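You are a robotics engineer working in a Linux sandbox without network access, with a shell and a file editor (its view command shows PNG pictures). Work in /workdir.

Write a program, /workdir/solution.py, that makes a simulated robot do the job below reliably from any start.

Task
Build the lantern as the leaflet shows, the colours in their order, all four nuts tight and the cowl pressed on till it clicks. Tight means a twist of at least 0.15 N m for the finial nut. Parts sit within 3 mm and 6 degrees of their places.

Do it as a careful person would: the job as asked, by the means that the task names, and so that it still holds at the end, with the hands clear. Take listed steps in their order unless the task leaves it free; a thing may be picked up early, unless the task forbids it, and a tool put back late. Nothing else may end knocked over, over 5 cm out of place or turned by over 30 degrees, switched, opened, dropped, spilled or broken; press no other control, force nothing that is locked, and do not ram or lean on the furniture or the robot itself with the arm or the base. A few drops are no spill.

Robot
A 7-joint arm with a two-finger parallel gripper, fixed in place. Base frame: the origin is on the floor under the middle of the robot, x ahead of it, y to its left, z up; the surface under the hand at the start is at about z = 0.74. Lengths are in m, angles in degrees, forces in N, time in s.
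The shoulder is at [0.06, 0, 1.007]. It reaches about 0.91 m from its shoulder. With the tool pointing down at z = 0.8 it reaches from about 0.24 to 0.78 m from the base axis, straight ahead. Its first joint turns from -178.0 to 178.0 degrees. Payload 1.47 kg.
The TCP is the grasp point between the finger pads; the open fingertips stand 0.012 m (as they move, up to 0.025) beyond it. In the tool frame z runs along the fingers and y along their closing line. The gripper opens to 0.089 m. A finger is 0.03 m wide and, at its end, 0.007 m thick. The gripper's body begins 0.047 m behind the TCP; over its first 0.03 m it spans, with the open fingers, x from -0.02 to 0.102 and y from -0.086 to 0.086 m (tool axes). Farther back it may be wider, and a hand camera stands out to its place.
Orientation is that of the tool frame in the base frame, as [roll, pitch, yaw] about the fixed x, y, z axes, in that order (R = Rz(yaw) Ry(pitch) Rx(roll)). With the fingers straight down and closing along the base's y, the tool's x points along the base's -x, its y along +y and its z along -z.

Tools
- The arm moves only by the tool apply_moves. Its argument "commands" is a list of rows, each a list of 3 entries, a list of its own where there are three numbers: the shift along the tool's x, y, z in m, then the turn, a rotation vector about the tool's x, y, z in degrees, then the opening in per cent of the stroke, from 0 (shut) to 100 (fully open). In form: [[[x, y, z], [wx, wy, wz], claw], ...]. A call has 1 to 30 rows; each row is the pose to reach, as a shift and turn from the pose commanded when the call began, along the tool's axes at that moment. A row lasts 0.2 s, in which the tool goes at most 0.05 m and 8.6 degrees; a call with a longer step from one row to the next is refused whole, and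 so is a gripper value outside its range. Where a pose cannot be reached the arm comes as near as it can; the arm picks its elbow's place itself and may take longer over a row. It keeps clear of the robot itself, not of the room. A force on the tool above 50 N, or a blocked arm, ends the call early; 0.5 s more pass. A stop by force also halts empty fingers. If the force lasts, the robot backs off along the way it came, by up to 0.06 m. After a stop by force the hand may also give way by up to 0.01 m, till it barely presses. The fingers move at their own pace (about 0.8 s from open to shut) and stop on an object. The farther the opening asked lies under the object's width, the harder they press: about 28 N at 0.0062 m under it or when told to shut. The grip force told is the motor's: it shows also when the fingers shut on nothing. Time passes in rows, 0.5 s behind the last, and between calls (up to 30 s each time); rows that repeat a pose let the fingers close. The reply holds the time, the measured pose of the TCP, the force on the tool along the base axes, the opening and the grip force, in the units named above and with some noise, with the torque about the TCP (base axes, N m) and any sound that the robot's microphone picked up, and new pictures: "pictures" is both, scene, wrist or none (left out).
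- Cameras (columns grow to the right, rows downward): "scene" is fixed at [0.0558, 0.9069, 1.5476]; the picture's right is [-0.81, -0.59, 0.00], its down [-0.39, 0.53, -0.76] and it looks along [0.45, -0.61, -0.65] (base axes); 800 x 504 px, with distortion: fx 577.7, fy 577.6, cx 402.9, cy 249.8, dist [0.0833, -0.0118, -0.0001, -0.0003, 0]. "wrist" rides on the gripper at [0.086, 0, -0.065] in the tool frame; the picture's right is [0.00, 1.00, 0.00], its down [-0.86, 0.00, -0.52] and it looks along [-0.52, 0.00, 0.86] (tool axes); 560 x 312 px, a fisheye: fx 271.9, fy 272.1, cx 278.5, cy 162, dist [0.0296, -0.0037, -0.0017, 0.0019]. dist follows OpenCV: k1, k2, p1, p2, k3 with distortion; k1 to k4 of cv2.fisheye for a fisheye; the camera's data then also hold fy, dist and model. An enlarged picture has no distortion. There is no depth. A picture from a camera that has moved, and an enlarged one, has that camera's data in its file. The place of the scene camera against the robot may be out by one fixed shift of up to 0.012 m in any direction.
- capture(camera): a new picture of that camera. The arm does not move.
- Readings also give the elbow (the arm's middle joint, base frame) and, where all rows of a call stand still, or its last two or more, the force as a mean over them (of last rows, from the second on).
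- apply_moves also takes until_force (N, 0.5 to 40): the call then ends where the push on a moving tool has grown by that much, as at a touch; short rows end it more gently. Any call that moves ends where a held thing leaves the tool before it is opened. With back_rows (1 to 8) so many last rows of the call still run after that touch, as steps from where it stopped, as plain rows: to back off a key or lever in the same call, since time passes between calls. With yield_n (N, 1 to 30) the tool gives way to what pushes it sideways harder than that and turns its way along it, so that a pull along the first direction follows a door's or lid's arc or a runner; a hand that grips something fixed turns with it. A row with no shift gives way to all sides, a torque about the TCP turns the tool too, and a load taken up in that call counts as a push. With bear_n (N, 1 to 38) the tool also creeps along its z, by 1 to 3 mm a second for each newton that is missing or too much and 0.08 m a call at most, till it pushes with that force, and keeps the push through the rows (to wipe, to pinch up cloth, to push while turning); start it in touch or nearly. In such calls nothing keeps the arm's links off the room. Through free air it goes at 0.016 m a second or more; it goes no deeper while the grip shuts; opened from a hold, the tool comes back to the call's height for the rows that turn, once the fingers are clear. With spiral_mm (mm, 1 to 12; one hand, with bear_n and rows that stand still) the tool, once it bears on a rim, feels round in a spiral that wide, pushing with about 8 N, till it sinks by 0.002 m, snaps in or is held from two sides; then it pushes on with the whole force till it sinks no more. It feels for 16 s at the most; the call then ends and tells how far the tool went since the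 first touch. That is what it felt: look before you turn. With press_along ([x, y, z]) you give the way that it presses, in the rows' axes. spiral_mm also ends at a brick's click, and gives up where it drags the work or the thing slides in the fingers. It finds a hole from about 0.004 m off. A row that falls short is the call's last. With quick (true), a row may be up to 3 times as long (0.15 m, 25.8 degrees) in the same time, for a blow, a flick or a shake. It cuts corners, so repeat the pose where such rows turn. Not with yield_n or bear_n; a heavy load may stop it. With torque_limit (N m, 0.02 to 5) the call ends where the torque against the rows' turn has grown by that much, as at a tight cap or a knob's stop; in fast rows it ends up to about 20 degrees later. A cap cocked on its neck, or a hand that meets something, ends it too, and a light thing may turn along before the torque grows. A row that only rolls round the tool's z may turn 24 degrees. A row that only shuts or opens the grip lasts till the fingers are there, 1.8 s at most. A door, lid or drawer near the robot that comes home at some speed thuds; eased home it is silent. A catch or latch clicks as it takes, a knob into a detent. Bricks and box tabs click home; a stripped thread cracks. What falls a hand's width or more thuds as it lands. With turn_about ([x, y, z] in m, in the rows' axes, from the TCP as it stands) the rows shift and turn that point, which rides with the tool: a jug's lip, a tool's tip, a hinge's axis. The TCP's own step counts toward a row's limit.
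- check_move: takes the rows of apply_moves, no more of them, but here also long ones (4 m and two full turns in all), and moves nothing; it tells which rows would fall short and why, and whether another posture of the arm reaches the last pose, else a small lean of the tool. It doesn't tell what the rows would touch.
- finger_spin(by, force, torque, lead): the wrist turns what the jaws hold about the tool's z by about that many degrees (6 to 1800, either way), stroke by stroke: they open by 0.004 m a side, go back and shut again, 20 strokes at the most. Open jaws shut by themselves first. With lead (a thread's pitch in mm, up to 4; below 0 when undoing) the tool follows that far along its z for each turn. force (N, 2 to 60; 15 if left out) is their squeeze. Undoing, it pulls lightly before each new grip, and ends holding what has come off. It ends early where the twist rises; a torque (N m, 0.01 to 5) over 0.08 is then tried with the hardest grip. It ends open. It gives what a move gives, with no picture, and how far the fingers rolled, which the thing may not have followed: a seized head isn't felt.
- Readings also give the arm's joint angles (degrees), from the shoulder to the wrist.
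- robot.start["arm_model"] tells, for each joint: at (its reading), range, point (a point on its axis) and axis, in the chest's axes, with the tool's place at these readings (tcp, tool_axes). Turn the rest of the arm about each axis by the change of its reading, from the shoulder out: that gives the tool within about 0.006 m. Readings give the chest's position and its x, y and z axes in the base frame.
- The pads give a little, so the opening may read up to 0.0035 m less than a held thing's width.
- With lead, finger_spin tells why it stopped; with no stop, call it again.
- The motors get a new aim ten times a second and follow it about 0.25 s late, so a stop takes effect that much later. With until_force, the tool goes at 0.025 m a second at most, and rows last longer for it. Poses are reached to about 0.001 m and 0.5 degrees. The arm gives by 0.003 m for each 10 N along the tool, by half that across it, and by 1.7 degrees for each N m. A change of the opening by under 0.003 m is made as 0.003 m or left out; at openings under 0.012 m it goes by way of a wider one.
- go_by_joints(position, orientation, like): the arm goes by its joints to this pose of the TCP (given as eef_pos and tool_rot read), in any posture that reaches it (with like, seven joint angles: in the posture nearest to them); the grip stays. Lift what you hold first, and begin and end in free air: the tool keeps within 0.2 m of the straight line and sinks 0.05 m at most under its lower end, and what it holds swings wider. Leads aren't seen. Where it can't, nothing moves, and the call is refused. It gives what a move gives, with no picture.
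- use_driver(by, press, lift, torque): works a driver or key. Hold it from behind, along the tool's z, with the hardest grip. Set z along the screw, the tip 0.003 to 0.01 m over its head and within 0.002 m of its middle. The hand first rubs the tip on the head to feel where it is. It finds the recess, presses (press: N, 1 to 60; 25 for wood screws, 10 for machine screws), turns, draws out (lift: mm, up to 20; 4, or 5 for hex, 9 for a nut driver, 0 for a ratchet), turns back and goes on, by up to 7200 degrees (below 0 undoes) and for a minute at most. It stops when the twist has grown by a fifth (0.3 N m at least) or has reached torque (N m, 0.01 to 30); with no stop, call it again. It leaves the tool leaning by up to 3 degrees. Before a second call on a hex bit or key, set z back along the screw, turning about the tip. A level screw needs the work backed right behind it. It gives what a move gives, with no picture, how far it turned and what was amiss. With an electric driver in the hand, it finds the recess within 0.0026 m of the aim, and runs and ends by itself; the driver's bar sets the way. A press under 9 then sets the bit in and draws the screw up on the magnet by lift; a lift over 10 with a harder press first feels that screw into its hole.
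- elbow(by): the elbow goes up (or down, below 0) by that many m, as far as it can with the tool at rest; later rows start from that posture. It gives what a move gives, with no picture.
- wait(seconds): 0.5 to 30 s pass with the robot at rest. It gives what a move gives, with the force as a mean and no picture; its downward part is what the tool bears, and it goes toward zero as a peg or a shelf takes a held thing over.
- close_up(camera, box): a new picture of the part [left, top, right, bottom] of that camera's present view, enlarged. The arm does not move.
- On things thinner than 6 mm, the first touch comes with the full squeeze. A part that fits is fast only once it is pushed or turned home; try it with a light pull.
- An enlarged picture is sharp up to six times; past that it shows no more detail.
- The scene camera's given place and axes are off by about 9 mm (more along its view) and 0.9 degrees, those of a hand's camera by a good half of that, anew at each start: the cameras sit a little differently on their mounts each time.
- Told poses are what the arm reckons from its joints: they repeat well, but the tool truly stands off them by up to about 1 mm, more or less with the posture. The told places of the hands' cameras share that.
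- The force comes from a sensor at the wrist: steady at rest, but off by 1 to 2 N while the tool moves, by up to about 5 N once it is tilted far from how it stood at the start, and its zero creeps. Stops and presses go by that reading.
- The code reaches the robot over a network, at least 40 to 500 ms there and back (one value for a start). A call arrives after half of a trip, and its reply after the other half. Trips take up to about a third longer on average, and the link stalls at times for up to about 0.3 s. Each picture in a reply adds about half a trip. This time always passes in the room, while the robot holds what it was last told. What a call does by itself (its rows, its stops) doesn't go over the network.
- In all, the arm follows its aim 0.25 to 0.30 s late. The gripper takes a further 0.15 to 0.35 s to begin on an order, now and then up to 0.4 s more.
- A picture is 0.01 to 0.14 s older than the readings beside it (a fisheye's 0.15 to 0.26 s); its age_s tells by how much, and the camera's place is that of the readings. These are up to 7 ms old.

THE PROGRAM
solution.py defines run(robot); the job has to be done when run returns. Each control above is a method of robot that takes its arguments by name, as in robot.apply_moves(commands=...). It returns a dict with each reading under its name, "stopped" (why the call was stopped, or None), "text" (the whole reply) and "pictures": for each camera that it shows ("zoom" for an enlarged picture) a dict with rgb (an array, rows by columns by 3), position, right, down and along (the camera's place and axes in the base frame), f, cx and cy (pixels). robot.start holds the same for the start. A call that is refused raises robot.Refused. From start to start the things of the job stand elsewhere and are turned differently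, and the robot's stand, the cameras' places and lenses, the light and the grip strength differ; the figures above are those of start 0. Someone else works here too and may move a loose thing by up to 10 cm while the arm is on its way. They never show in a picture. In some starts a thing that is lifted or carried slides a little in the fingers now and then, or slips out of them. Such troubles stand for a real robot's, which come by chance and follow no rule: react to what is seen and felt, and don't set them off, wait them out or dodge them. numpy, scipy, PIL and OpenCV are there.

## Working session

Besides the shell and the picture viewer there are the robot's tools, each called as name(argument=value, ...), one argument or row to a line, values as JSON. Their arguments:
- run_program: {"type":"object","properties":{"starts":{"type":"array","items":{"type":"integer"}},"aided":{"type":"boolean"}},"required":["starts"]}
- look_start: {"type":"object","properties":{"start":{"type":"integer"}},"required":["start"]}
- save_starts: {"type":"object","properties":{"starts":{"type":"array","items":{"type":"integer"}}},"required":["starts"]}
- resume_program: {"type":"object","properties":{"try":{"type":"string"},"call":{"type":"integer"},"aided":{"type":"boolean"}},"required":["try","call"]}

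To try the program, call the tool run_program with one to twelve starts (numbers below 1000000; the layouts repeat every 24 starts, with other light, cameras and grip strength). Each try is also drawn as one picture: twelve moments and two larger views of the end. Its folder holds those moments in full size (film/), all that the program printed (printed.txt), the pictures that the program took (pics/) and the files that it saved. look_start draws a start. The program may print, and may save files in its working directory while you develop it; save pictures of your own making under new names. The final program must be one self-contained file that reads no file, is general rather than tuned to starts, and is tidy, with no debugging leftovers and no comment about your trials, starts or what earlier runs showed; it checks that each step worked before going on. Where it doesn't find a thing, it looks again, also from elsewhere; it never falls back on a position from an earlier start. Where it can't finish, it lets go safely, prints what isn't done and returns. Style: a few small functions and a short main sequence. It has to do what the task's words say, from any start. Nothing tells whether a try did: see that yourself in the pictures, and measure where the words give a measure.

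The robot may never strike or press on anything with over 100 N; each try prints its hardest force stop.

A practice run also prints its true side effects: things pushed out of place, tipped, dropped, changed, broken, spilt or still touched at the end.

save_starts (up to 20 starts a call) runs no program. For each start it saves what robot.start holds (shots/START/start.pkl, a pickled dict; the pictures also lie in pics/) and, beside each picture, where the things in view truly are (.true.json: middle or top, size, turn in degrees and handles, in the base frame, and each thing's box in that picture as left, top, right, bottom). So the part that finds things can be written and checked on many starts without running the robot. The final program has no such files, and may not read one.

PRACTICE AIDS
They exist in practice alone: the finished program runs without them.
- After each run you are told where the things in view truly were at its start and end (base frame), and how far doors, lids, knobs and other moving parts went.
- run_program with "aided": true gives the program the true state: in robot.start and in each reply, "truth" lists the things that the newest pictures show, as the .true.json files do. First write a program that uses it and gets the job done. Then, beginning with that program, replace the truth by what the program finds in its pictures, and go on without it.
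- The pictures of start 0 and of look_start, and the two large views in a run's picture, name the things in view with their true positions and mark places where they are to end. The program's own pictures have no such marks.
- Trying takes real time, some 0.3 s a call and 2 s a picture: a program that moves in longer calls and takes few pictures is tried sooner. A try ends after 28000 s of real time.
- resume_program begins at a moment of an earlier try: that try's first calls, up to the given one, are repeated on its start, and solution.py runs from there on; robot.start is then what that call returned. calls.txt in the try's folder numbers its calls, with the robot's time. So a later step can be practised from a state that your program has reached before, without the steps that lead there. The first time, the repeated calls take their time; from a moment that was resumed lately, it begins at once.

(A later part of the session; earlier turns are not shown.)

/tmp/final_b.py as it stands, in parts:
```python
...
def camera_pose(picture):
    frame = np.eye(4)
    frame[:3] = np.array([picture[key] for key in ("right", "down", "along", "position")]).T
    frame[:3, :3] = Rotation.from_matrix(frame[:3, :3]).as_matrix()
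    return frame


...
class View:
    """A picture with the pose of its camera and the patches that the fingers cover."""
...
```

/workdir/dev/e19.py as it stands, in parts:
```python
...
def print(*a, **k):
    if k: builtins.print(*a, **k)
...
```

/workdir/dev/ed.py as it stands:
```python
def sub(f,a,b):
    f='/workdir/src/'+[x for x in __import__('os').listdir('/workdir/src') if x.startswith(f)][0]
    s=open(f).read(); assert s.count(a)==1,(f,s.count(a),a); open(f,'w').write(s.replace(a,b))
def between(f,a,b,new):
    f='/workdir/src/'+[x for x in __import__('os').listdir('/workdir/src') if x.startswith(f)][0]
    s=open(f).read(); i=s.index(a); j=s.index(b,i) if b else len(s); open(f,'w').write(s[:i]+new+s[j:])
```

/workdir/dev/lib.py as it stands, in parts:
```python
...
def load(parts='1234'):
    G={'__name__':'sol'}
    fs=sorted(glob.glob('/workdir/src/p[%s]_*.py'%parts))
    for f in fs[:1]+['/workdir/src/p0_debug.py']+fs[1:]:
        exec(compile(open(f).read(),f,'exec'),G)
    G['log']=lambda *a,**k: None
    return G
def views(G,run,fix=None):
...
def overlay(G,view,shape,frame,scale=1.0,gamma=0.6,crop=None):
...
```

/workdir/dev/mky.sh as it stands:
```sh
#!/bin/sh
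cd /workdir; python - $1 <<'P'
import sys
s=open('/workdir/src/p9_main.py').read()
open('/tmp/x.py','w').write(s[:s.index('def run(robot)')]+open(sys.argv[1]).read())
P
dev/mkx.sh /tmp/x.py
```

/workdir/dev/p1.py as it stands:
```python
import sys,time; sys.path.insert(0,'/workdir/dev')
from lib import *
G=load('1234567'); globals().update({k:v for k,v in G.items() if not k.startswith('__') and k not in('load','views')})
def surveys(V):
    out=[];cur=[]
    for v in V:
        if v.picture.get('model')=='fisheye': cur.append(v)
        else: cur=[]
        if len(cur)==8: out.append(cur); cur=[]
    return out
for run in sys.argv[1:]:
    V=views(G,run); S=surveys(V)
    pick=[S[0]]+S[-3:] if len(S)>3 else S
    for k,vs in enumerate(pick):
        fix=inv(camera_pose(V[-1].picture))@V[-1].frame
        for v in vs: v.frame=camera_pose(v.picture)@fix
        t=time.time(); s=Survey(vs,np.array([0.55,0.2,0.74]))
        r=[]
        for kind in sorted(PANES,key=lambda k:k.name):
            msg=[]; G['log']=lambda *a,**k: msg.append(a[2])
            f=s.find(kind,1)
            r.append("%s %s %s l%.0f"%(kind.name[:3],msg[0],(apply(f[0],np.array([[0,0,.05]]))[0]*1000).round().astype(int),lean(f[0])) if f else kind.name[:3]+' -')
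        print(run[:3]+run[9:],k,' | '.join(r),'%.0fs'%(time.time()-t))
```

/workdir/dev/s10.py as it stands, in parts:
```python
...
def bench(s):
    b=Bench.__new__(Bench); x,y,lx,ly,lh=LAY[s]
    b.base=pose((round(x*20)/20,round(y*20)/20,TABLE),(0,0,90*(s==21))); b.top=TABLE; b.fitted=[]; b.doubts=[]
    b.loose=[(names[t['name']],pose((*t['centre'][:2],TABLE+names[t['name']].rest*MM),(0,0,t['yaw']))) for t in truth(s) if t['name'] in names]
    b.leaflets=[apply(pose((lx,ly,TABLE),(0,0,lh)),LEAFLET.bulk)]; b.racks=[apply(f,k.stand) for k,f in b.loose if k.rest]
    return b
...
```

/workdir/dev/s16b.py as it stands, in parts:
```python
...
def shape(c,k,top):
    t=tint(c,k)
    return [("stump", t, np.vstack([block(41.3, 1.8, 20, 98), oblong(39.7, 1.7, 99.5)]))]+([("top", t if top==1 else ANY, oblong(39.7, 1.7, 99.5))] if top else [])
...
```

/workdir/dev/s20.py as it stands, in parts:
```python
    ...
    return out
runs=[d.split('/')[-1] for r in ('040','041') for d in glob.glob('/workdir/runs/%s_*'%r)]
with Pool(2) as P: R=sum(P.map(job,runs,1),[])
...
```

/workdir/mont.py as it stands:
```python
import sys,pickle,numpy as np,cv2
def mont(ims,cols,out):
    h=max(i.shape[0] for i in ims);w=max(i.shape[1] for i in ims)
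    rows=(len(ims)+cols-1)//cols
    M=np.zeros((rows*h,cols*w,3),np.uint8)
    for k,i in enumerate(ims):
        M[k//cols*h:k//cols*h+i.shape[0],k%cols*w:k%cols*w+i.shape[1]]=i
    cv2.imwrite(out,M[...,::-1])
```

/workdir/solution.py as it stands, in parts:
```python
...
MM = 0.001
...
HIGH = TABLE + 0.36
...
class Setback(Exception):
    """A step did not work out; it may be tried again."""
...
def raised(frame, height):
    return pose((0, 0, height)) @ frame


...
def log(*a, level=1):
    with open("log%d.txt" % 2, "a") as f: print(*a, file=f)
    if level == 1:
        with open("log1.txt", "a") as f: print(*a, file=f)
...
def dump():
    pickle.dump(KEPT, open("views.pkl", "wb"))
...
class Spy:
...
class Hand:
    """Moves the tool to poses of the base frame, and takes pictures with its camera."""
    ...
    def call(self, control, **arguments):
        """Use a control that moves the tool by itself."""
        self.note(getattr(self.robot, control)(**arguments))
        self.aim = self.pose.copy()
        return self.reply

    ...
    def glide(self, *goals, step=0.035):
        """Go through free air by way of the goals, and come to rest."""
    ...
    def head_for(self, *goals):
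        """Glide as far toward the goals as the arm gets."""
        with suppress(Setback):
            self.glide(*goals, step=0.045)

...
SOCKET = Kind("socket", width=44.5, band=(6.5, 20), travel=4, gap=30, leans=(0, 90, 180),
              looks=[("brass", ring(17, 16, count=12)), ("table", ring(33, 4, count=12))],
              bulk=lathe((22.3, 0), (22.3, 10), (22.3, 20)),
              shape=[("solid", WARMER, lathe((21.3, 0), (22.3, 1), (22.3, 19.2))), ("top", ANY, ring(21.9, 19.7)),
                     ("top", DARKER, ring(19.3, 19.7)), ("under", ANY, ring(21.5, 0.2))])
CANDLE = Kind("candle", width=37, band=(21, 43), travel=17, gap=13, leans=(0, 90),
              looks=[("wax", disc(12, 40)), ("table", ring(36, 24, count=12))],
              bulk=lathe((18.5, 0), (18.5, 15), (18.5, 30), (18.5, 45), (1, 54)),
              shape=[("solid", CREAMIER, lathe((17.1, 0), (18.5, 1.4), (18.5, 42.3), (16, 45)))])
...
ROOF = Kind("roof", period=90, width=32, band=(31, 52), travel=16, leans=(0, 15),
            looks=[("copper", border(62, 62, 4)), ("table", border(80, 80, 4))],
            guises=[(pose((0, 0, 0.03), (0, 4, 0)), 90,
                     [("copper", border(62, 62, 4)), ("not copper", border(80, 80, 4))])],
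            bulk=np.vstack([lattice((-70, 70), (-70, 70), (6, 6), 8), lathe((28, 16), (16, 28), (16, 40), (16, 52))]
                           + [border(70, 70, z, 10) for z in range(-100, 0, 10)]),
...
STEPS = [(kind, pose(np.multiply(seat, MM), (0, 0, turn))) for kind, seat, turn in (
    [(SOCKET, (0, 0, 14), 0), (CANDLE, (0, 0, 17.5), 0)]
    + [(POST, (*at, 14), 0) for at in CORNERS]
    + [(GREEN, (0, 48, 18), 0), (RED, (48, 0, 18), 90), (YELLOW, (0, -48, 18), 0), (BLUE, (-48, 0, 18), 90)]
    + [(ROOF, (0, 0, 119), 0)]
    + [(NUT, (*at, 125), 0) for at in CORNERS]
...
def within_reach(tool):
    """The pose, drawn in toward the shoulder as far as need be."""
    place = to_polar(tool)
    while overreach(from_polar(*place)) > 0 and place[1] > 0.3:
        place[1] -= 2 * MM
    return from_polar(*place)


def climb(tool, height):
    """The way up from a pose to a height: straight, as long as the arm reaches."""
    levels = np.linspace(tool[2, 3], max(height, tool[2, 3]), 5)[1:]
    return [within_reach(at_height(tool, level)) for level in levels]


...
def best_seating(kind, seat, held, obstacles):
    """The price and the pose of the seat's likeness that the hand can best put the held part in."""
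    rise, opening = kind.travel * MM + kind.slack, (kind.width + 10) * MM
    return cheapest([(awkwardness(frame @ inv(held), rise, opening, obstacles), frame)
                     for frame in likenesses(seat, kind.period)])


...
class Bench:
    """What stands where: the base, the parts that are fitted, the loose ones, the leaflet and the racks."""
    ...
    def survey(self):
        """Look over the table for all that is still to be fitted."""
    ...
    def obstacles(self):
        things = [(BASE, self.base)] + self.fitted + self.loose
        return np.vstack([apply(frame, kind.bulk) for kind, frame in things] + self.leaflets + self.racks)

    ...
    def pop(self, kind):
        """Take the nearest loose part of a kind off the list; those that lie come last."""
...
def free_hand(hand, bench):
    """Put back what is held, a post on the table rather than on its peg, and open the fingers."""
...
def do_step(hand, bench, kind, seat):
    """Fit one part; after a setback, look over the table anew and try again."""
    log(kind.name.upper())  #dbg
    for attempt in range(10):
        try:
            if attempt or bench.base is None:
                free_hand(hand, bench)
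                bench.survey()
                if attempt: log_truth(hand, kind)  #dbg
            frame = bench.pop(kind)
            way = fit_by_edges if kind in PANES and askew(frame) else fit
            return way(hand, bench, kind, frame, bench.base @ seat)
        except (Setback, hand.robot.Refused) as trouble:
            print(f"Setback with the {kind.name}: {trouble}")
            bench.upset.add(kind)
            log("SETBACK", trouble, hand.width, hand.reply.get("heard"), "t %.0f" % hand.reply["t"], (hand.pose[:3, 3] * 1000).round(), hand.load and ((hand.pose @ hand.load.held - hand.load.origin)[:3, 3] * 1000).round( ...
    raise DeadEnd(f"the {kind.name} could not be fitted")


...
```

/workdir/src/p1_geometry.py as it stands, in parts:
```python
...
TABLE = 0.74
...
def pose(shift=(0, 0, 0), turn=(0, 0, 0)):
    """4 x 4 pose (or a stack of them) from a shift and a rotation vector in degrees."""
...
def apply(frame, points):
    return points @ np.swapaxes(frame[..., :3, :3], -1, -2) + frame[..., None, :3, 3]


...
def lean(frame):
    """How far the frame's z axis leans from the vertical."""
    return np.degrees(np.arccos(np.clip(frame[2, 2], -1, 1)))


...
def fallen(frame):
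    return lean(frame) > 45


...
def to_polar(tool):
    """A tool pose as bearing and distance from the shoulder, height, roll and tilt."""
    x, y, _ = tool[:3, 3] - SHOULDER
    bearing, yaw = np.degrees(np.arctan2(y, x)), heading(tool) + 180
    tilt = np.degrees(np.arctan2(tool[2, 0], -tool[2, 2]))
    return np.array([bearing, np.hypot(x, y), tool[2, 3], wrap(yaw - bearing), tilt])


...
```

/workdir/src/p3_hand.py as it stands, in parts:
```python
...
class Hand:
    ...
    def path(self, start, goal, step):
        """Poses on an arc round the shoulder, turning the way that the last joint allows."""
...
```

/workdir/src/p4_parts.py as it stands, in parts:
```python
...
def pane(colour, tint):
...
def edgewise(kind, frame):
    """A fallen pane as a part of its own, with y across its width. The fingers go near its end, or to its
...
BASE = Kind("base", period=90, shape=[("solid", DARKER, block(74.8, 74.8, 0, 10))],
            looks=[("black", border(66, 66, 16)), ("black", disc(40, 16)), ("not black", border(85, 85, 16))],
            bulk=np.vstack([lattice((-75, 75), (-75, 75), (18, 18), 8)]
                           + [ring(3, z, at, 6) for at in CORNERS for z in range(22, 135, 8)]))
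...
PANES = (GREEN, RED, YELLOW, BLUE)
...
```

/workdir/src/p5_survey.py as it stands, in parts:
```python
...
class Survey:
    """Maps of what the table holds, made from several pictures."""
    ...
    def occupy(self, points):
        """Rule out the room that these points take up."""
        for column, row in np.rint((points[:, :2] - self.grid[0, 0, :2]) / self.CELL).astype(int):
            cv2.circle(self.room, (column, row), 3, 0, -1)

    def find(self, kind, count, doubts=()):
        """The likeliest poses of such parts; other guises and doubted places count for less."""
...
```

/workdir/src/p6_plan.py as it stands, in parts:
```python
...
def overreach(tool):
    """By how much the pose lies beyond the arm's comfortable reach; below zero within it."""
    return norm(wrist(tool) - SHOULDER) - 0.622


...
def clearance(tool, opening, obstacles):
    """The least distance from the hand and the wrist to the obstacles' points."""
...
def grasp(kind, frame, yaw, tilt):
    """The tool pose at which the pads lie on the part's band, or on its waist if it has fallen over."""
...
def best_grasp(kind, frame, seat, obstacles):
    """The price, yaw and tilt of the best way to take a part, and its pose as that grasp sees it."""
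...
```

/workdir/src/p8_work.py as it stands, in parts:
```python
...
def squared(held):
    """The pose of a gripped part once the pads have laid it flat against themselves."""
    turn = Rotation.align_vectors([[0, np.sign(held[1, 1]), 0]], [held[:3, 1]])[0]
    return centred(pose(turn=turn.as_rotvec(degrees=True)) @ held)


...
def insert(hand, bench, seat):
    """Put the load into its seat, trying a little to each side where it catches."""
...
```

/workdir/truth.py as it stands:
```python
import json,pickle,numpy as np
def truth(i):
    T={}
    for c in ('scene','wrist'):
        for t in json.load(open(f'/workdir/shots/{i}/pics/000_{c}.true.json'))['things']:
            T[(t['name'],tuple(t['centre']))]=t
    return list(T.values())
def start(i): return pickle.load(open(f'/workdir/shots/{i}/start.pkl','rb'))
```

```bash
cd /workdir && python - <<'P'
import sys; sys.path.insert(0,'/workdir/dev')
from ed import sub
sub('p4','''face) for z in (0.002, 0.016, 0.034)]
                + [(pose((0, 0, 0.03), (33, 0, 0)), 360, face)],''','''face) for z in (0.002, 0.016, 0.034)],''')
sub('p5','''            bulk = apply(found[-1], kind.bulk)
            self.occupy(bulk[bulk[:, 2] < TABLE + 0.07] if kind in PANES else bulk)
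''','''            self.occupy(apply(found[-1], kind.bulk))
''')
sub('p7','''        self.leaflets, self.racks = [], []
''','''        self.leaflets, self.racks, self.slots = [], [], {}
''')
sub('p7','''for kind, frame in self.loose if kind.rest]
''','''for kind, frame in self.loose if kind.rest]
        self.loose = [(kind, self.judge_pane(kind, frame) if kind in PANES else frame) for kind, frame in self.loose]

    def judge_pane(self, kind, frame):
        """A pane that seems to stand between two slots leans out of its own, on the next pane."""
        slot = self.slots.setdefault(kind, frame)
        _, aside, _, _ = (inv(slot) @ frame)[:, 3]
        leaning = not fallen(frame) and 0.012 < abs(aside) < 0.042
        return slot @ pose((0, 0, 0.018), (-33 * np.sign(aside), 0, 0)) if leaning else frame
''')
P
python dev/p1.py 057_start85 057_start88 057_start86 | grep -v " 0 blu"; cat > dev/p2.py <<'P'
import sys,time,json; sys.path.insert(0,'/workdir/dev')
from lib import *
from PIL import Image
G=load('1234567'); globals().update({k:v for k,v in G.items() if not k.startswith('__') and k not in('load','views')})
fs=sorted(glob.glob('runs/059_start123/pics/*_wrist.png'))[1:]
for k in range(0,32,8):
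    vs=[]
    for f in fs[k:k+8]:
        p=json.load(open(f[:-3]+'json')); p['rgb']=np.array(Image.open(f).convert('RGB')); v=View(p,camera_pose(p)); v.free[200:,180:380]=0; vs.append(v)
    s=Survey(vs,np.array([0.55,0.2,0.74])); r=[]
    for kind in sorted(PANES,key=lambda k:k.name):
        msg=[]; G['log']=lambda *a,**k: msg.append(a[2])
        f=s.find(kind,1)
        r.append("%s %s %s l%.0f"%(kind.name[:3],msg[0],(apply(f[0],np.array([[0,0,.05]]))[0]*1000).round().astype(int),lean(f[0])) if f else kind.name[:3]+' -')
    print(k,' | '.join(r))
P
python dev/p2.py
```

```text
05785 1 blu 0.38 [486 432 802] l0 | gre 0.20 [502 276 774] l90 | red 0.32 [510 440 802] l0 | yel 0.51 [390 412 802] l0 2s
05785 2 blu 0.47 [486 436 802] l0 | gre 0.21 [514 272 774] l90 | red 0.24 [506 436 802] l0 | yel 0.50 [394 416 802] l0 2s
05785 3 blu 0.43 [486 436 802] l0 | gre 0.22 [506 264 774] l90 | red 0.25 [510 440 802] l0 | yel 0.45 [394 412 802] l0 2s
05788 1 blu 0.46 [642 332 802] l0 | gre 0.21 [566 176 774] l90 | red 0.16 [662 324 802] l0 | yel 0.49 [546 348 802] l0 2s
05788 2 blu 0.47 [642 332 802] l0 | gre 0.21 [554 168 774] l90 | red 0.19 [662 328 802] l0 | yel 0.47 [546 348 802] l0 2s
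05788 3 blu 0.45 [638 332 802] l0 | gre 0.20 [558 164 774] l90 | red 0.23 [662 328 802] l0 | yel 0.48 [542 348 802] l0 2s
05786 1 blu 0.40 [478 428 802] l0 | gre 0.32 [430 424 802] l0 | red 0.41 [534 428 802] l0 | yel 0.48 [382 420 802] l0 2s
05786 2 blu 0.40 [482 428 802] l0 | gre 0.30 [430 420 802] l0 | red 0.41 [534 428 802] l0 | yel 0.46 [378 420 802] l0 2s
05786 3 blu - | gre 0.34 [462 420 802] l0 | red 0.33 [530 432 802] l0 | yel 0.46 [378 416 802] l0 2s
0 blu 0.29 [446 348 802] l0 | gre 0.21 [390 340 802] l0 | red 0.40 [490 368 802] l0 | yel 0.32 [342 320 802] l0
8 blu 0.30 [438 356 802] l0 | gre 0.40 [370 320 802] l0 | red 0.29 [490 364 802] l0 | yel 0.15 [382 300 802] l0
16 blu 0.36 [442 356 802] l0 | gre 0.38 [370 328 802] l0 | red 0.35 [490 372 802] l0 | yel 0.19 [386 296 802] l0
24 blu 0.36 [442 356 802] l0 | gre 0.37 [374 316 802] l0 | red 0.29 [494 368 802] l0 | yel 0.16 [394 292 802] l0
```

```bash
cd /workdir && python - <<'P'
import sys; sys.path.insert(0,'/workdir/dev')
from ed import sub
sub('p7','''        self.leaflets, self.racks, self.slots = [], [], {}
''','''        self.leaflets, self.racks = [], []
        self.origins = {}           # where the first part of each kind was taken from
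''')
sub('p7','''        self.loose = [(kind, self.judge_pane(kind, frame) if kind in PANES else frame) for kind, frame in self.loose]

    def judge_pane(self, kind, frame):
        """A pane that seems to stand between two slots leans out of its own, on the next pane."""
        slot = self.slots.setdefault(kind, frame)
        _, aside, _, _ = (inv(slot) @ frame)[:, 3]
        leaning = not fallen(frame) and 0.012 < abs(aside) < 0.042
        return slot @ pose((0, 0, 0.018), (-33 * np.sign(aside), 0, 0)) if leaning else frame
''','')
sub('p7','''        self.loose = []
        for kind in sorted(set(wanted), key=lambda kind: (not kind.rest, kind is not ROOF, -kind.width, kind.name)):
''','''        self.loose = [(kind, frame) for kind, frame in self.loose if kind in PANES]
        missing = set(wanted) - {kind for kind, _ in self.loose}
        for kind in sorted(missing, key=lambda kind: (not kind.rest, kind is not ROOF, -kind.width, kind.name)):
''')
sub('p7','''        return self.loose.pop(min(choices)[1])[1]
''','''        frame = self.loose.pop(min(choices)[1])[1]
        slot = self.origins.get(kind, frame)
        aside = (inv(slot) @ frame)[1, 3]
        if kind in PANES and not fallen(frame) and 0.012 < abs(aside) < 0.042:
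            return slot @ pose((0, 0, 0.018), (-33 * np.sign(aside), 0, 0))
        return frame
''')
sub('p7','''        """Take the nearest loose part of a kind off the list; those that lie come last."""''',
'''        """Take the nearest loose part of a kind off the list; those that lie come last.
        A pane that seems to stand between two slots leans out of its own, on the next pane."""''')
sub('p8','''    hand.glide(raised(hand.aim, kind.lift * MM), step=0.012)
''','''    bench.origins.setdefault(kind, frame)
    hand.glide(raised(hand.aim, kind.lift * MM), step=0.012)
''')
P
cat > dev/e25.py <<'P'

real_insert = insert
DROPPED = set()
import builtins
def print(*a, **k):
    if k: builtins.print(*a, **k)
def insert(hand, bench, seat):
    n = len(bench.fitted)
    if n in DROPPED or hand.load.kind not in PANES: return real_insert(hand, bench, seat)
    DROPPED.add(n)
    kind = hand.load.kind
    if n == 6 + int(LEAN_RED) :
        slot = hand.load.origin; side = 1 if (RNG.random() < 0.5 and n == 6) else -1
        side *= np.sign(slot[0, 1])
        lean_pose = slot @ pose((0, 0, 0.0195), (-side * 2, 0, 0))
        hand.glide(raised(slot, 0.023) @ inv(hand.load.held))
        hand.glide(raised(slot, 0.0225) @ pose((0, side * 0.003, 0)) @ inv(hand.load.held))
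        hand.opening = 0.02
        hand.call("apply_moves", commands=hand.rows([hand.aim]))
        hand.glide(raised(pose(slot[:3, 1] * side * 0.012) @ hand.aim, 0.012), raised(pose(slot[:3, 1] * side * 0.02) @ hand.aim, 0.04), step=0.006)
        hand.load = None
        raise Setback("LEAN")
    _, seat = best_seating(kind, seat, hand.load.held, bench.obstacles())
    goal = raised(seat, kind.travel * MM + kind.slack + 0.003) @ inv(hand.load.held)
    height = TABLE + 0.19 + norm(hand.load.held[:3, 3])
    up, down = climb(hand.aim, height), climb(goal, height)[::-1]
    across = [within_reach(frame) for frame in hand.path(up[-1], down[0], 0.035)]
    k = int(RNG.uniform(0, 0.7) * len(across))
    hand.glide(*up, *across[:max(k - 2, 0)])
    path = across[max(k - 2, 0):k + 2]
    rows = hand.rows(path); hand.opening = (kind.width + 12) * MM; later = hand.rows(path)
    hand.call("apply_moves", commands=rows[:1] + later[1:] + later[-1:] * 3)
    hand.load = None
    raise Setback("DROP %d/%d" % (k, len(across)))

def run(robot):
    global RNG, LEAN_RED
    robot = Spy(robot)
    hand = Hand(robot); bench = Bench(hand)
    RNG = np.random.default_rng(int(abs(robot.start["pictures"]["scene"]["f"]) * 1000) + int(abs(robot.start["eef_pos"][1]) * 1e4))
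    LEAN_RED = RNG.random() < 0.4
    for kind, seat in STEPS[:10]:
        if kind in (SOCKET, CANDLE):
            if bench.base is None: bench.survey()
            bench.fitted.append((kind, bench.base @ seat)); continue
        try:
            do_step(hand, bench, kind, seat); log("  DONE")
        except Exception as t:
            log("  LOST", t)
            if not isinstance(t, DeadEnd): log(traceback.format_exc())
            bench.fitted.append((kind, bench.base @ seat))
            try: free_hand(hand, bench); bench.survey()
            except Exception: pass
    hand.head_for(*climb(hand.aim, HIGH))
    dump()
P
sed -i 's/range(10):/range(10):/' src/p9*; dev/mky.sh dev/e25.py; sed -i 's/for attempt in range(10):/for attempt in range(5):/' solution.py; python -m py_compile solution.py && echo ok; sed -n '/    def survey/,/def set_out/p' src/p7*
```

```text
ok
    def survey(self):
        """Look over the table for all that is still to be fitted."""
        hand = self.hand
        hand.head_for(*climb(hand.aim, HIGH))
        hand.straighten()
        views = look_round(hand, self.centre, (0, 1, -1)[self.surveys % 3])
        self.surveys += 1
        if self.base is None:
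            self.set_out(views)
        elif self.pushed:
            self.check_base()
        survey = Survey(views, self.centre)
        survey.occupy(np.vstack([apply(self.base, BASE.bulk)] + self.leaflets))
        self.bare = survey.grid[::9, ::9][cv2.erode(survey.room, np.ones((31, 31)))[::9, ::9] > 0]
        wanted = [kind for kind, _ in STEPS[len(self.fitted):]]
        self.loose = [(kind, frame) for kind, frame in self.loose if kind in PANES]
        missing = set(wanted) - {kind for kind, _ in self.loose}
        for kind in sorted(missing, key=lambda kind: (not kind.rest, kind is not ROOF, -kind.width, kind.name)):
            if self.racks and not kind.rest and kind is not ROOF:
                survey.occupy(np.vstack(self.racks))
            self.loose += [(kind, raised(frame, self.top - TABLE))
                           for frame in survey.find(kind, wanted.count(kind), self.doubts)]
        self.racks = self.racks or [apply(frame, kind.stand) for kind, frame in self.loose if kind.rest]

    def set_out(self, views):
```

run_program(
  starts=[90,91,92,93,94],
  aided=true,
)

```text
start 90: the program ran to its end; ended at 1226 s after 679 calls; force stops 0; side effects: none; picture: runs/060_start90/film.png
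truly, at the start (base frame, m): candle socket middle [0.407, 0.152, 0.75], turned -177.0 degrees; votive candle middle [0.438, -0.269, 0.767], turned 115.0 degrees; corner post middle [0.638, 0.039, 0.818], turned -89.0 degrees; blue pane middle [0.673, 0.39, 0.802], turned -103.0 degrees; corner post middle [0.639, -0.021, 0.818], turned -89.0 degrees; yellow pane middle [0.575, 0.412, 0.802], turned -103.0 degrees; corner post middle [0.64, -0.081, 0.818], turned -89.0 degrees; red pane middle [0.722, 0.379, 0.802], turned -103.0 degrees; corner post middle [0.641, -0.141, 0.818], turned -89.0 degrees; green pane middle [0.624, 0.401, 0.802], turned -103.0 degrees; lantern roof middle [0.591, 0.592, 0.766], turned 118.0 degrees; finial nut middle [0.672, 0.132, 0.749], turned -159.0 degrees; finial nut middle [0.498, 0.044, 0.749], turned -163.0 degrees; finial nut middle [0.425, -0.061, 0.749], turned 34.0 degrees; finial nut middle [0.754, -0.079, 0.749], turned -44.0 degrees; chimney cowl middle [0.448, -0.121, 0.753], turned 114.0 degrees
truly, at the end (base frame, m): candle socket middle [0.407, 0.152, 0.75], turned -177.0 degrees; votive candle middle [0.438, -0.269, 0.767], turned 115.0 degrees; corner post middle [0.598, 0.248, 0.807], turned -177.0 degrees; blue pane middle [0.506, 0.323, 0.762], turned -105.0 degrees; corner post middle [0.598, 0.152, 0.807], turned 0.0 degrees; yellow pane middle [0.539, 0.332, 0.766], turned 152.0 degrees; corner post middle [0.486, 0.358, 0.75], turned 86.0 degrees; red pane middle [0.618, 0.376, 0.774], turned 156.0 degrees; corner post middle [0.502, 0.248, 0.807], turned -89.0 degrees; green pane middle [0.551, 0.248, 0.809], turned -1.0 degrees; lantern roof middle [0.591, 0.592, 0.766], turned 118.0 degrees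; finial nut middle [0.672, 0.132, 0.749], turned -159.0 degrees; finial nut middle [0.498, 0.044, 0.749], turned -163.0 degrees; finial nut middle [0.425, -0.061, 0.749], turned 34.0 degrees; finial nut middle [0.754, -0.079, 0.749], turned -44.0 degrees; chimney cowl middle [0.448, -0.121, 0.753], turned 114.0 degrees

start 91: the program ran to its end; ended at 1181 s after 534 calls; force stops 0; side effects: none; picture: runs/060_start91/film.png
truly, at the start (base frame, m): candle socket middle [0.364, 0.28, 0.75], turned -35.0 degrees; votive candle middle [0.413, 0.04, 0.767], turned -161.0 degrees; corner post middle [0.614, 0.113, 0.818], turned -102.0 degrees; blue pane middle [0.508, 0.439, 0.802], turned -76.0 degrees; corner post middle [0.602, 0.054, 0.818], turned -102.0 degrees; yellow pane middle [0.411, 0.414, 0.802], turned -76.0 degrees; corner post middle [0.59, -0.004, 0.818], turned -102.0 degrees; red pane middle [0.557, 0.451, 0.802], turned -76.0 degrees; corner post middle [0.578, -0.063, 0.818], turned -102.0 degrees; green pane middle [0.46, 0.427, 0.802], turned -76.0 degrees; lantern roof middle [0.495, 0.627, 0.766], turned -100.0 degrees; finial nut middle [0.312, -0.033, 0.749], turned 127.0 degrees; finial nut middle [0.623, 0.191, 0.749], turned -100.0 degrees; finial nut middle [0.532, -0.178, 0.749], turned 47.0 degrees; finial nut middle [0.692, -0.201, 0.749], turned 1.0 degrees; chimney cowl middle [0.444, -0.138, 0.753], turned 165.0 degrees
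truly, at the end (base frame, m): candle socket middle [0.363, 0.28, 0.75], turned -35.0 degrees; votive candle middle [0.413, 0.04, 0.767], turned -161.0 degrees; corner post middle [0.452, 0.202, 0.807], turned -90.0 degrees; blue pane middle [0.553, 0.369, 0.77], turned -147.0 degrees; corner post middle [0.452, 0.298, 0.807], turned 177.0 degrees; yellow pane middle [0.423, 0.303, 0.779], turned 168.0 degrees; corner post middle [0.548, 0.202, 0.807], turned 180.0 degrees; red pane middle [0.686, 0.375, 0.742], turned -131.0 degrees; corner post middle [0.549, 0.297, 0.807], turned 180.0 degrees; green pane middle [0.501, 0.297, 0.809], turned 0.0 degrees; lantern roof middle [0.495, 0.627, 0.766], turned -100.0 degrees; finial nut middle [0.312, -0.033, 0.749], turned 127.0 degrees; finial nut middle [0.623, 0.191, 0.749], turned -100.0 degrees; finial nut middle [0.532, -0.178, 0.749], turned 47.0 degrees; finial nut middle [0.692, -0.201, 0.749], turned 1.0 degrees; chimney cowl middle [0.444, -0.138, 0.753], turned 165.0 degrees

start 92: the program ran to its end; ended at 1181 s after 535 calls; force stops 0; side effects: none; picture: runs/060_start92/film.png
truly, at the start (base frame, m): candle socket middle [0.827, -0.072, 0.75], turned 79.0 degrees; votive candle middle [0.468, 0.04, 0.767], turned -96.0 degrees; corner post middle [0.611, -0.057, 0.818], turned -82.0 degrees; blue pane middle [0.634, 0.313, 0.802], turned -85.0 degrees; corner post middle [0.619, -0.117, 0.818], turned -82.0 degrees; yellow pane middle [0.534, 0.305, 0.802], turned -85.0 degrees; corner post middle [0.627, -0.176, 0.818], turned -82.0 degrees; red pane middle [0.684, 0.317, 0.802], turned -85.0 degrees; corner post middle [0.635, -0.236, 0.818], turned -82.0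 degrees; green pane middle [0.584, 0.309, 0.802], turned -85.0 degrees; lantern roof middle [0.637, 0.525, 0.766], turned -54.0 degrees; finial nut middle [0.743, 0.135, 0.749], turned -17.0 degrees; finial nut middle [0.466, -0.075, 0.749], turned -39.0 degrees; finial nut middle [0.525, -0.101, 0.749], turned 5.0 degrees; finial nut middle [0.507, -0.354, 0.749], turned 82.0 degrees; chimney cowl middle [0.441, -0.339, 0.753], turned -9.0 degrees
truly, at the end (base frame, m): candle socket middle [0.827, -0.072, 0.75], turned 79.0 degrees; votive candle middle [0.468, 0.04, 0.767], turned -96.0 degrees; corner post middle [0.648, 0.148, 0.807], turned 1.0 degrees; blue pane middle [0.788, 0.153, 0.746], turned -91.0 degrees; corner post middle [0.648, 0.052, 0.807], turned 0.0 degrees; yellow pane middle [0.61, 0.218, 0.742], turned -86.0 degrees; corner post middle [0.552, 0.148, 0.807], turned 0.0 degrees; red pane middle [0.788, 0.158, 0.742], turned -122.0 degrees; corner post middle [0.552, 0.052, 0.807], turned -90.0 degrees; green pane middle [0.601, 0.147, 0.809], turned 0.0 degrees; lantern roof middle [0.637, 0.525, 0.766], turned -54.0 degrees; finial nut middle [0.742, 0.101, 0.749], turned -16.0 degrees; finial nut middle [0.466, -0.075, 0.749], turned -39.0 degrees; finial nut middle [0.525, -0.101, 0.749], turned 5.0 degrees; finial nut middle [0.507, -0.354, 0.749], turned 82.0 degrees; chimney cowl middle [0.441, -0.339, 0.753], turned -9.0 degrees

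start 93: the program ran to its end; ended at 994 s after 545 calls; force stops 0; side effects: lantern yellow on the floor; picture: runs/060_start93/film.png
truly, at the start (base frame, m): candle socket middle [0.203, 0.702, 0.75], turned -82.0 degrees; votive candle middle [0.462, 0.433, 0.767], turned -70.0 degrees; corner post middle [0.427, 0.55, 0.818], turned 6.0 degrees; blue pane middle [0.014, 0.595, 0.802], turned -9.0 degrees; corner post middle [0.487, 0.555, 0.818], turned 6.0 degrees; yellow pane middle [-0.001, 0.496, 0.802], turned -9.0 degrees; corner post middle [0.547, 0.561, 0.818], turned 6.0 degrees; red pane middle [0.022, 0.644, 0.802], turned -9.0 degrees; corner post middle [0.606, 0.567, 0.818], turned 6.0 degrees; green pane middle [0.006, 0.546, 0.802], turned -9.0 degrees; lantern roof middle [-0.215, 0.51, 0.766], turned 58.0 degrees; finial nut middle [0.481, 0.692, 0.749], turned -66.0 degrees; finial nut middle [0.391, 0.383, 0.749], turned -99.0 degrees; finial nut middle [0.317, 0.421, 0.749], turned 98.0 degrees; finial nut middle [0.534, 0.345, 0.749], turned -31.0 degrees; chimney cowl middle [0.239, 0.361, 0.753], turned -29.0 degrees
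truly, at the end (base frame, m): candle socket middle [0.203, 0.702, 0.75], turned -82.0 degrees; votive candle middle [0.462, 0.433, 0.767], turned -70.0 degrees; corner post middle [0.124, 0.51, 0.807], turned 100.0 degrees; blue pane middle [-0.021, 0.588, 0.762], turned 157.0 degrees; corner post middle [0.218, 0.529, 0.807], turned 101.0 degrees; yellow pane middle [-0.04, 0.289, 0.026], turned 26.0 degrees; corner post middle [0.143, 0.416, 0.807], turned 101.0 degrees; red pane middle [0.054, 0.382, 0.742], turned 158.0 degrees; corner post middle [0.236, 0.435, 0.807], turned 101.0 degrees; green pane middle [0.134, 0.463, 0.809], turned -79.0 degrees; lantern roof middle [-0.215, 0.51, 0.766], turned 58.0 degrees; finial nut middle [0.481, 0.692, 0.749], turned -66.0 degrees; finial nut middle [0.391, 0.383, 0.749], turned -99.0 degrees; finial nut middle [0.317, 0.421, 0.749], turned 98.0 degrees; finial nut middle [0.534, 0.345, 0.749], turned -31.0 degrees; chimney cowl middle [0.239, 0.361, 0.753], turned -29.0 degrees

start 94: the program ran to its end; ended at 1040 s after 506 calls; force stops 0; side effects: none; picture: runs/060_start94/film.png
truly, at the start (base frame, m): candle socket middle [0.437, 0.022, 0.75], turned -81.0 degrees; votive candle middle [0.461, 0.141, 0.767], turned -157.0 degrees; corner post middle [0.763, 0.032, 0.818], turned -86.0 degrees; blue pane middle [0.65, 0.313, 0.802], turned -103.0 degrees; corner post middle [0.767, -0.028, 0.818], turned -86.0 degrees; yellow pane middle [0.553, 0.336, 0.802], turned -103.0 degrees; corner post middle [0.772, -0.088, 0.818], turned -86.0 degrees; red pane middle [0.699, 0.302, 0.802], turned -103.0 degrees; corner post middle [0.776, -0.148, 0.818], turned -86.0 degrees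; green pane middle [0.602, 0.325, 0.802], turned -103.0 degrees; lantern roof middle [0.693, 0.539, 0.766], turned 100.0 degrees; finial nut middle [0.478, -0.132, 0.749], turned -99.0 degrees; finial nut middle [0.553, 0.021, 0.749], turned -173.0 degrees; finial nut middle [0.641, -0.199, 0.749], turned 178.0 degrees; finial nut middle [0.551, -0.272, 0.749], turned -53.0 degrees; chimney cowl middle [0.662, -0.125, 0.753], turned -66.0 degrees
truly, at the end (base frame, m): candle socket middle [0.437, 0.022, 0.75], turned -81.0 degrees; votive candle middle [0.461, 0.141, 0.767], turned -157.0 degrees; corner post middle [0.649, 0.198, 0.807], turned -89.0 degrees; blue pane middle [0.729, 0.41, 0.742], turned 159.0 degrees; corner post middle [0.649, 0.102, 0.807], turned -91.0 degrees; yellow pane middle [0.587, 0.146, 0.774], turned -143.0 degrees; corner post middle [0.551, 0.199, 0.807], turned -90.0 degrees; red pane middle [0.649, 0.149, 0.809], turned -90.0 degrees; corner post middle [0.551, 0.101, 0.807], turned -90.0 degrees; green pane middle [0.639, 0.25, 0.775], turned -90.0 degrees; lantern roof middle [0.693, 0.541, 0.766], turned 100.0 degrees; finial nut middle [0.478, -0.132, 0.749], turned -99.0 degrees; finial nut middle [0.553, 0.021, 0.749], turned -173.0 degrees; finial nut middle [0.641, -0.199, 0.749], turned 178.0 degrees; finial nut middle [0.551, -0.272, 0.749], turned -53.0 degrees; chimney cowl middle [0.662, -0.125, 0.753], turned -66.0 degrees
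```

```bash
cd /workdir; cat > dev/pd.py <<'P'
import glob,re,sys
for d in sorted(glob.glob('runs/%s_start%s'%(sys.argv[1],sys.argv[2] if len(sys.argv)>2 else '*'))):
    print('==',d[5:]); on=False; n=0
    for l in open(d+'/log1.txt').read().splitlines():
        if 'PANE' in l: on=True; print(l); continue
        if not on or 'NOTE posture' in l or 'NOTE now' in l or 'dragged' in l: continue
        if l.startswith('  down 5 '): n+=1; last=l; continue
        if n: print('  %dx'%n,last[:48]); n=0
        l=re.sub(r' +',' ',l)
        l=re.sub(r'#\d+ \[\d+\] \[.*?\] ','',l); l=re.sub(r' t \d+','',l); l=re.sub(r' dyaw.*','',l)
        if l.startswith('SETBACK'): l=re.sub(r' [\d.]+ (None|thud).*','',l).replace('the ','')[:70]
        if l.startswith((' down',' set down',' stop at',' pressed')): l=l[:l.find(']')+1]
        print(l[:120])
P
python dev/pd.py 060 | python -c "
import sys,re
out=[];cur=''
for l in sys.stdin:
    l=l.rstrip()
    if l.startswith(('==','GREEN','RED','YELLOW','BLUE')): print(cur); cur=l
    elif l.startswith('SETBACK'): cur+=' ! '+l[8:40]
    elif 'TRUTH' in l: cur+=' '+re.sub(r\".*pane', |\)\]\",'',l) if cur.count('[')<1 else ''
    elif l.startswith((' DONE',' LOST',' drag')): cur+=l[:11]
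print(cur)" | sed 's/ \(green\|red\|yellow\|blue\) pane//g; s/\(green\|red\|yellow\|blue\) pane //g; s/is not where it was se[a-z]*/notseen/g; s/is not where it w[a-z ]*/notseen/g' | cut -c1-230
```

```text
== 060_start90
GREEN PANE ! LEAN [0.594, 0.407, 0.816], 31 DONE
RED PANE ! DROP 1/6 [0.653, 0.378, 0.813], 90 ! hand cannot get at ! hand cannot get at ! has been moved ! notseen LOST the r
YELLOW PANE ! DROP 4/11 [0.555, 0.328, 0.768], 58 ! notseen! notseen! notseen! notseenLOST the y
BLUE PANE ! DROP 0/7 [0.506, 0.323, 0.762], 92 ! notseen ! notseen ! notseen ! notseen LOST the b
== 060_start91
GREEN PANE ! LEAN [0.489, 0.434, 0.816], 31 DONE
RED PANE ! DROP 1/6 [0.639, 0.37, 0.742], 90 drag 0.8 [ ! hand cannot get at drag 0.8 [ ! hand cannot get at drag 1.1 [ ! hand cannot get at drag 1.5 [ ! hand cannot get at LOST the r
YELLOW PANE ! DROP 3/14 [0.423, 0.303, 0.779], 90 ! notseen! notseen! notseen! notseenLOST the y
BLUE PANE ! DROP 2/7 [0.503, 0.356, 0.77], 95 drag 4.2 [ ! hand cannot get at drag 1.9 [ ! hand cannot get at drag 2.2 [ ! hand cannot get at drag 2.2 [ ! hand cannot get at LOST the b
== 060_start92
GREEN PANE ! LEAN [0.614, 0.312, 0.816], 32 DONE
RED PANE ! DROP 0/6 [0.729, 0.208, 0.742], 90 drag 1.5 [ ! hand cannot get at ! notseen drag 1.5 [ ! hand cannot get at drag 1.5 [ ! hand cannot get at LOST the r
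YELLOW PANE ! DROP 2/13 [0.613, 0.223, 0.76], 92 ! notseen! notseen! notseen! notseenLOST the y
BLUE PANE ! DROP 0/7 [0.675, 0.204, 0.753], 94 drag 4.9 [ ! hand cannot get at drag 1.5 [ ! hand cannot get at drag 1.5 [ ! hand cannot get at ! notseen LOST the b
== 060_start93
GREEN PANE ! LEAN [0.002, 0.516, 0.816], 31 DONE
RED PANE ! DROP 5/23 [0.098, 0.516, 0.758], 90 drag 2.3 [ ! hand cannot get at drag 0.0 [ ! hand cannot get at ! notseen ! fingers met something at red pan LOST the r
YELLOW PANE ! notseen[-0.054, 0.391, 0.802], 4 ! DROP 4/11 ! notseen! no was found ! no was found LOST the y
BLUE PANE ! notseen [-0.018, 0.477, 0.802], 3 ! DROP 8/21 ! notseen ! notseen drag 1.1 [ ! hand cannot get at LOST the b
== 060_start94
GREEN PANE ! DROP 3/11 [0.639, 0.248, 0.776], 90 ! notseen! notseen! notseen! notseenLOST the g
RED PANE ! LEAN [0.703, 0.301, 0.802], 0 DONE
YELLOW PANE ! DROP 7/11 [0.592, 0.191, 0.808], 12 ! notseen! notseen! notseen! notseenLOST the y
BLUE PANE ! DROP 2/5 [0.704, 0.447, 0.746], 94 drag 3.1 [ ! hand cannot get at ! notseen ! notseen drag 3.1 [ ! hand cannot get at LOST the b
```

```bash
cd /workdir && python dev/pd.py 060 91 | sed -n 1,24p; cat > dev/p3.py <<'P'
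import sys,time,json; sys.path.insert(0,'/workdir/dev')
from lib import *
G=load('1234567'); globals().update({k:v for k,v in G.items() if not k.startswith('__') and k not in('load','views')})
ims=[]
for d in sorted(glob.glob('runs/%s_*'%sys.argv[1])):
    V=views(G,d[5:]); seen=set()
    for v in V:
        for what,name,frame,sup in v.rec['fits']:
            if what=='inspect' and 'pane' in name and lean(frame)>45 and name not in seen:
                seen.add(name); kind=[k for k in PANES if k.name==name][0]; e=edgewise(kind,frame)
                im=overlay(G,v,e.shape,frame,scale=300,crop=45,gamma=0.7); cv2.putText(im,'%s %.2f'%(d[-2:],sup),(3,14),0,0.5,(255,255,255),1); ims.append(im)
mont(ims,5,'v/panes.png') if 0 else None
W=5; H=(len(ims)+W-1)//W; M=np.zeros((H*300,W*300,3),np.uint8)
for k,im in enumerate(ims): im=im[:300,:300]; M[k//W*300:k//W*300+im.shape[0],k%W*300:k%W*300+im.shape[1]]=im
cv2.imwrite('v/panes.png',M[...,::-1]); print(len(ims))
P
python dev/p3.py 060
```

```text
== 060_start91
GREEN PANE
 inspect sup 0.73 err [-0.2 -0.8 0. ] tilt 0/0
 grasp price 0.9 roll 57 tilt 0 lean 0
 near sup 0.51 err [-0. -0.4 -0.1] tilt 0/0
SETBACK LEAN
 TRUTH [('green pane', [0.489, 0.434, 0.816], 31)]
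 inspect sup 0.90 err [ 0.1 0.3 -0.6] tilt 31/31
 grasp price 10.7 roll -32 tilt -15 lean 31
 near sup 0.32 err [ 0.1 0.8 -0.7] tilt 31/31
 seat price 2.2 [33.39 0.53 0.9 56.58 15.57]
 down 6 [ 0.3 0.5 -8.5 0.2 -0. 0.1]
 stop at 0.5 [-0.4, -0.3, 0.9]
 pressed 0.5 [-0.2, 0.1, 3.3]
 DONE
RED PANE
 inspect sup 0.78 err [0. 0.1 0. ] tilt 0/0
 grasp price 1.4 roll 62 tilt 0 lean 0
 near sup 0.62 err [ 0.1 -0.6 0. ] tilt 0/0
SETBACK DROP 1/6
 TRUTH [('red pane', [0.639, 0.37, 0.742], 90)]
 inspect sup 0.91 err [ 0.6 -0.9 -0.5] tilt 90/90
 grasp price 131.2 roll -69 tilt 25 lean 90
 drag 0.8 [32.49 0.69 0.77 -2.49 0. ] [0.013 0.002]
15
```

View /workdir/v/panes.png

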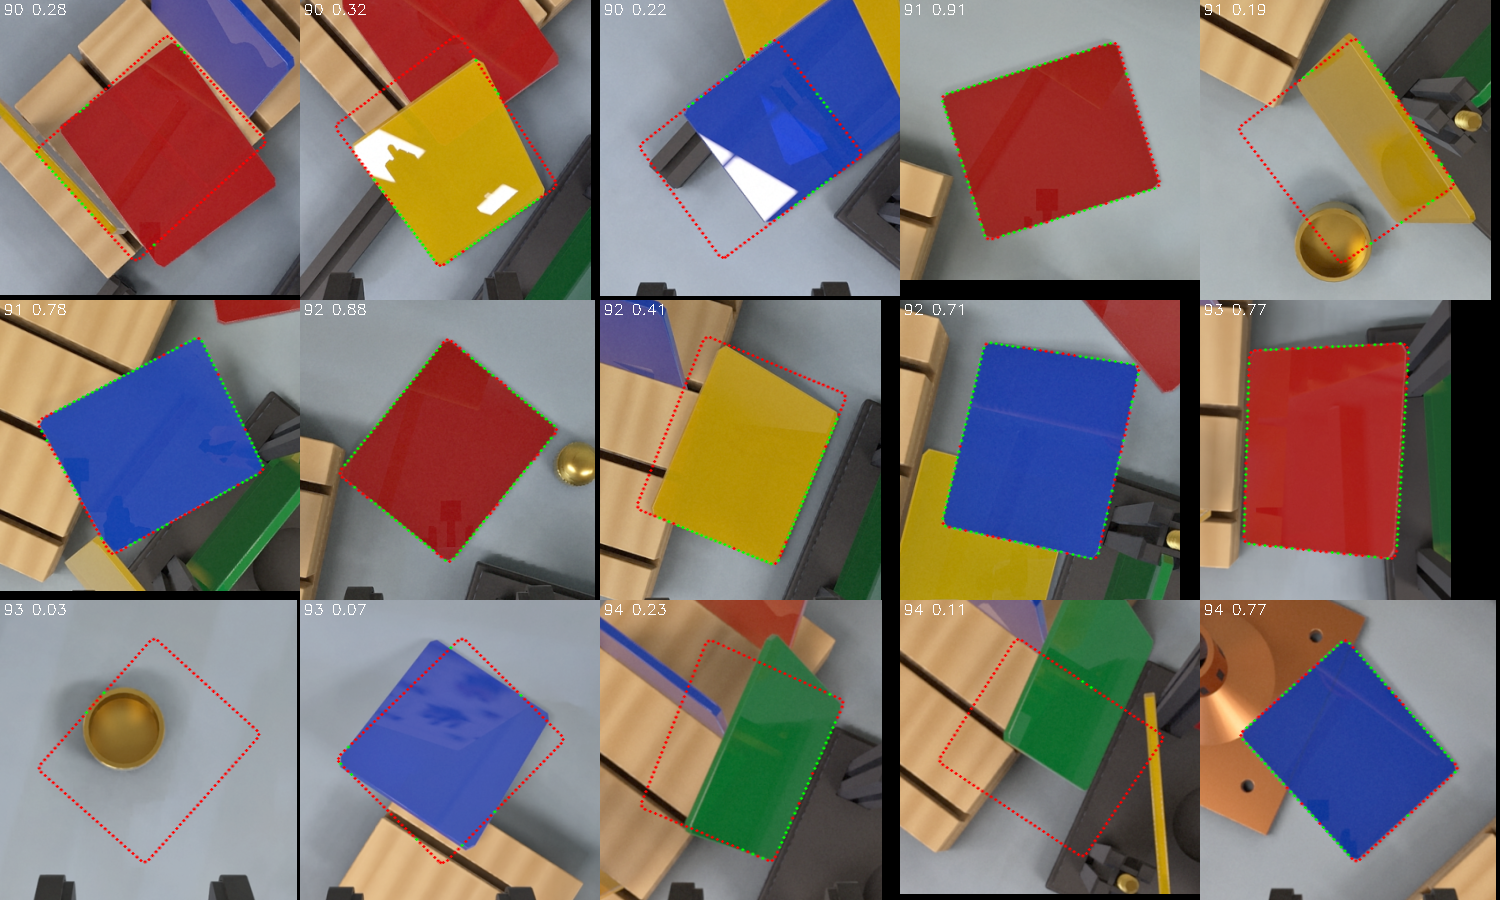

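```bash
cd /workdir && cat > dev/p4.py <<'P'
import sys,time,json; sys.path.insert(0,'/workdir/dev')
from lib import *
G=load('1234567'); globals().update({k:v for k,v in G.items() if not k.startswith('__') and k not in('load','views')})
Q=pose(turn=(0,0,90))
for bx,by in ((0.5,0.25),(0.6,0.1),(0.55,0.3),(0.65,0.2)):
  base=pose((bx,by,0.74))
  for n in range(6,10):
    kind,seat=STEPS[n]; fitted=[(k,base@s) for k,s in STEPS[:n]]
    obs=np.vstack([apply(f,k.bulk) for k,f in [(BASE,base)]+fitted])
    row=[]
    for yaw in (0,45,90,135):
        frame=pose((0.5,-0.05,0.74),(0,0,yaw))@pose((0,0.05,0.002),(90,0,0))
        e=edgewise(kind,frame); pw=raised(base@seat,(kind.travel-e.travel)*MM)@Q
        price,y,t,like=best_grasp(e,frame@Q,pw,obs)
        tool=grasp(e,like,y,t); held=squared(inv(tool)@like); sp,s=best_seating(e,pw,held,obs)
        st=s@inv(held)
        row.append("%.0f(t%d seat %.0f r%.0f t%.0f room %.0f reach %.0f)"%(price,t,sp,*to_polar(st)[3:],clearance(st,0.0926,obs)*1e3,overreach(raised(st,0.078))*1e3))
    print(bx,by,kind.name[:3],' '.join(row[::2]))
P
python dev/p4.py
```

```text
Traceback (most recent call last):
  File "/workdir/dev/p4.py", line 14, in <module>
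    price,y,t,like=best_grasp(e,frame@Q,pw,obs)
                   ~~~~~~~~~~^^^^^^^^^^^^^^^^^^
  File "/workdir/src/p6_plan.py", line 143, in best_grasp
    price += sequel(kind, like, seat, tool, obstacles)
             ~~~~~~^^^^^^^^^^^^^^^^^^^^^^^^^^^^^^^^^^^
  File "/workdir/src/p6_plan.py", line 117, in sequel
    held = squared(inv(tool) @ frame)
           ^^^^^^^
NameError: name 'squared' is not defined
```

```bash
cd /workdir && sed -i "s/load('1234567')/load('12345678')/" dev/p4.py && python dev/p4.py
```

```text
0.5 0.25 gre 16(t-30 seat 13 r58 t60 room 7 reach -246) 16(t-30 seat 13 r58 t60 room 7 reach -246)
0.5 0.25 red 24(t-30 seat 20 r-28 t60 room 6 reach -319) 23(t-30 seat 20 r-28 t60 room 6 reach -319)
0.5 0.25 yel 16(t-30 seat 12 r67 t60 room 7 reach -249) 15(t-30 seat 12 r67 t60 room 7 reach -249)
0.5 0.25 blu 17(t60 seat 10 r-31 t-30 room 6 reach -63) 22(t-30 seat 19 r-34 t60 room 6 reach -386)
0.6 0.1 gre 16(t-30 seat 12 r76 t60 room 7 reach -144) 28(t60 seat 10 r73 t-30 room 6 reach -53)
0.6 0.1 red 28(t-30 seat 24 r-10 t60 room 6 reach -293) 113(t0 seat 150 r-10 t90 room -14 reach -291)
0.6 0.1 yel 16(t-30 seat 12 r86 t60 room 7 reach -118) 28(t60 seat 10 r83 t-30 room 6 reach -92)
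0.6 0.1 blu 17(t60 seat 10 r-11 t-30 room 6 reach -11) 28(t60 seat 10 r-11 t-30 room 6 reach -11)
0.55 0.3 gre 16(t-30 seat 13 r56 t60 room 7 reach -188) 16(t-30 seat 13 r56 t60 room 7 reach -188)
0.55 0.3 red 23(t-30 seat 20 r-30 t60 room 6 reach -249) 23(t-30 seat 20 r-30 t60 room 6 reach -249)
0.55 0.3 yel 16(t-30 seat 12 r64 t60 room 7 reach -201) 15(t-30 seat 12 r64 t60 room 7 reach -201)
0.55 0.3 blu 19(t60 seat 12 r145 t-30 room 6 reach -241) 21(t-30 seat 18 r-35 t60 room 6 reach -316)
0.65 0.2 gre 16(t-30 seat 12 r69 t60 room 7 reach -103) 15(t-30 seat 12 r69 t60 room 7 reach -103)
0.65 0.2 red 26(t-30 seat 23 r-18 t60 room 6 reach -215) 26(t-30 seat 23 r-18 t60 room 6 reach -215)
0.65 0.2 yel 16(t-30 seat 12 r77 t60 room 7 reach -96) 15(t-30 seat 12 r77 t60 room 7 reach -96)
0.65 0.2 blu 26(t-30 seat 22 r-21 t60 room 6 reach -302) 25(t-30 seat 22 r-21 t60 room 6 reach -302)
```

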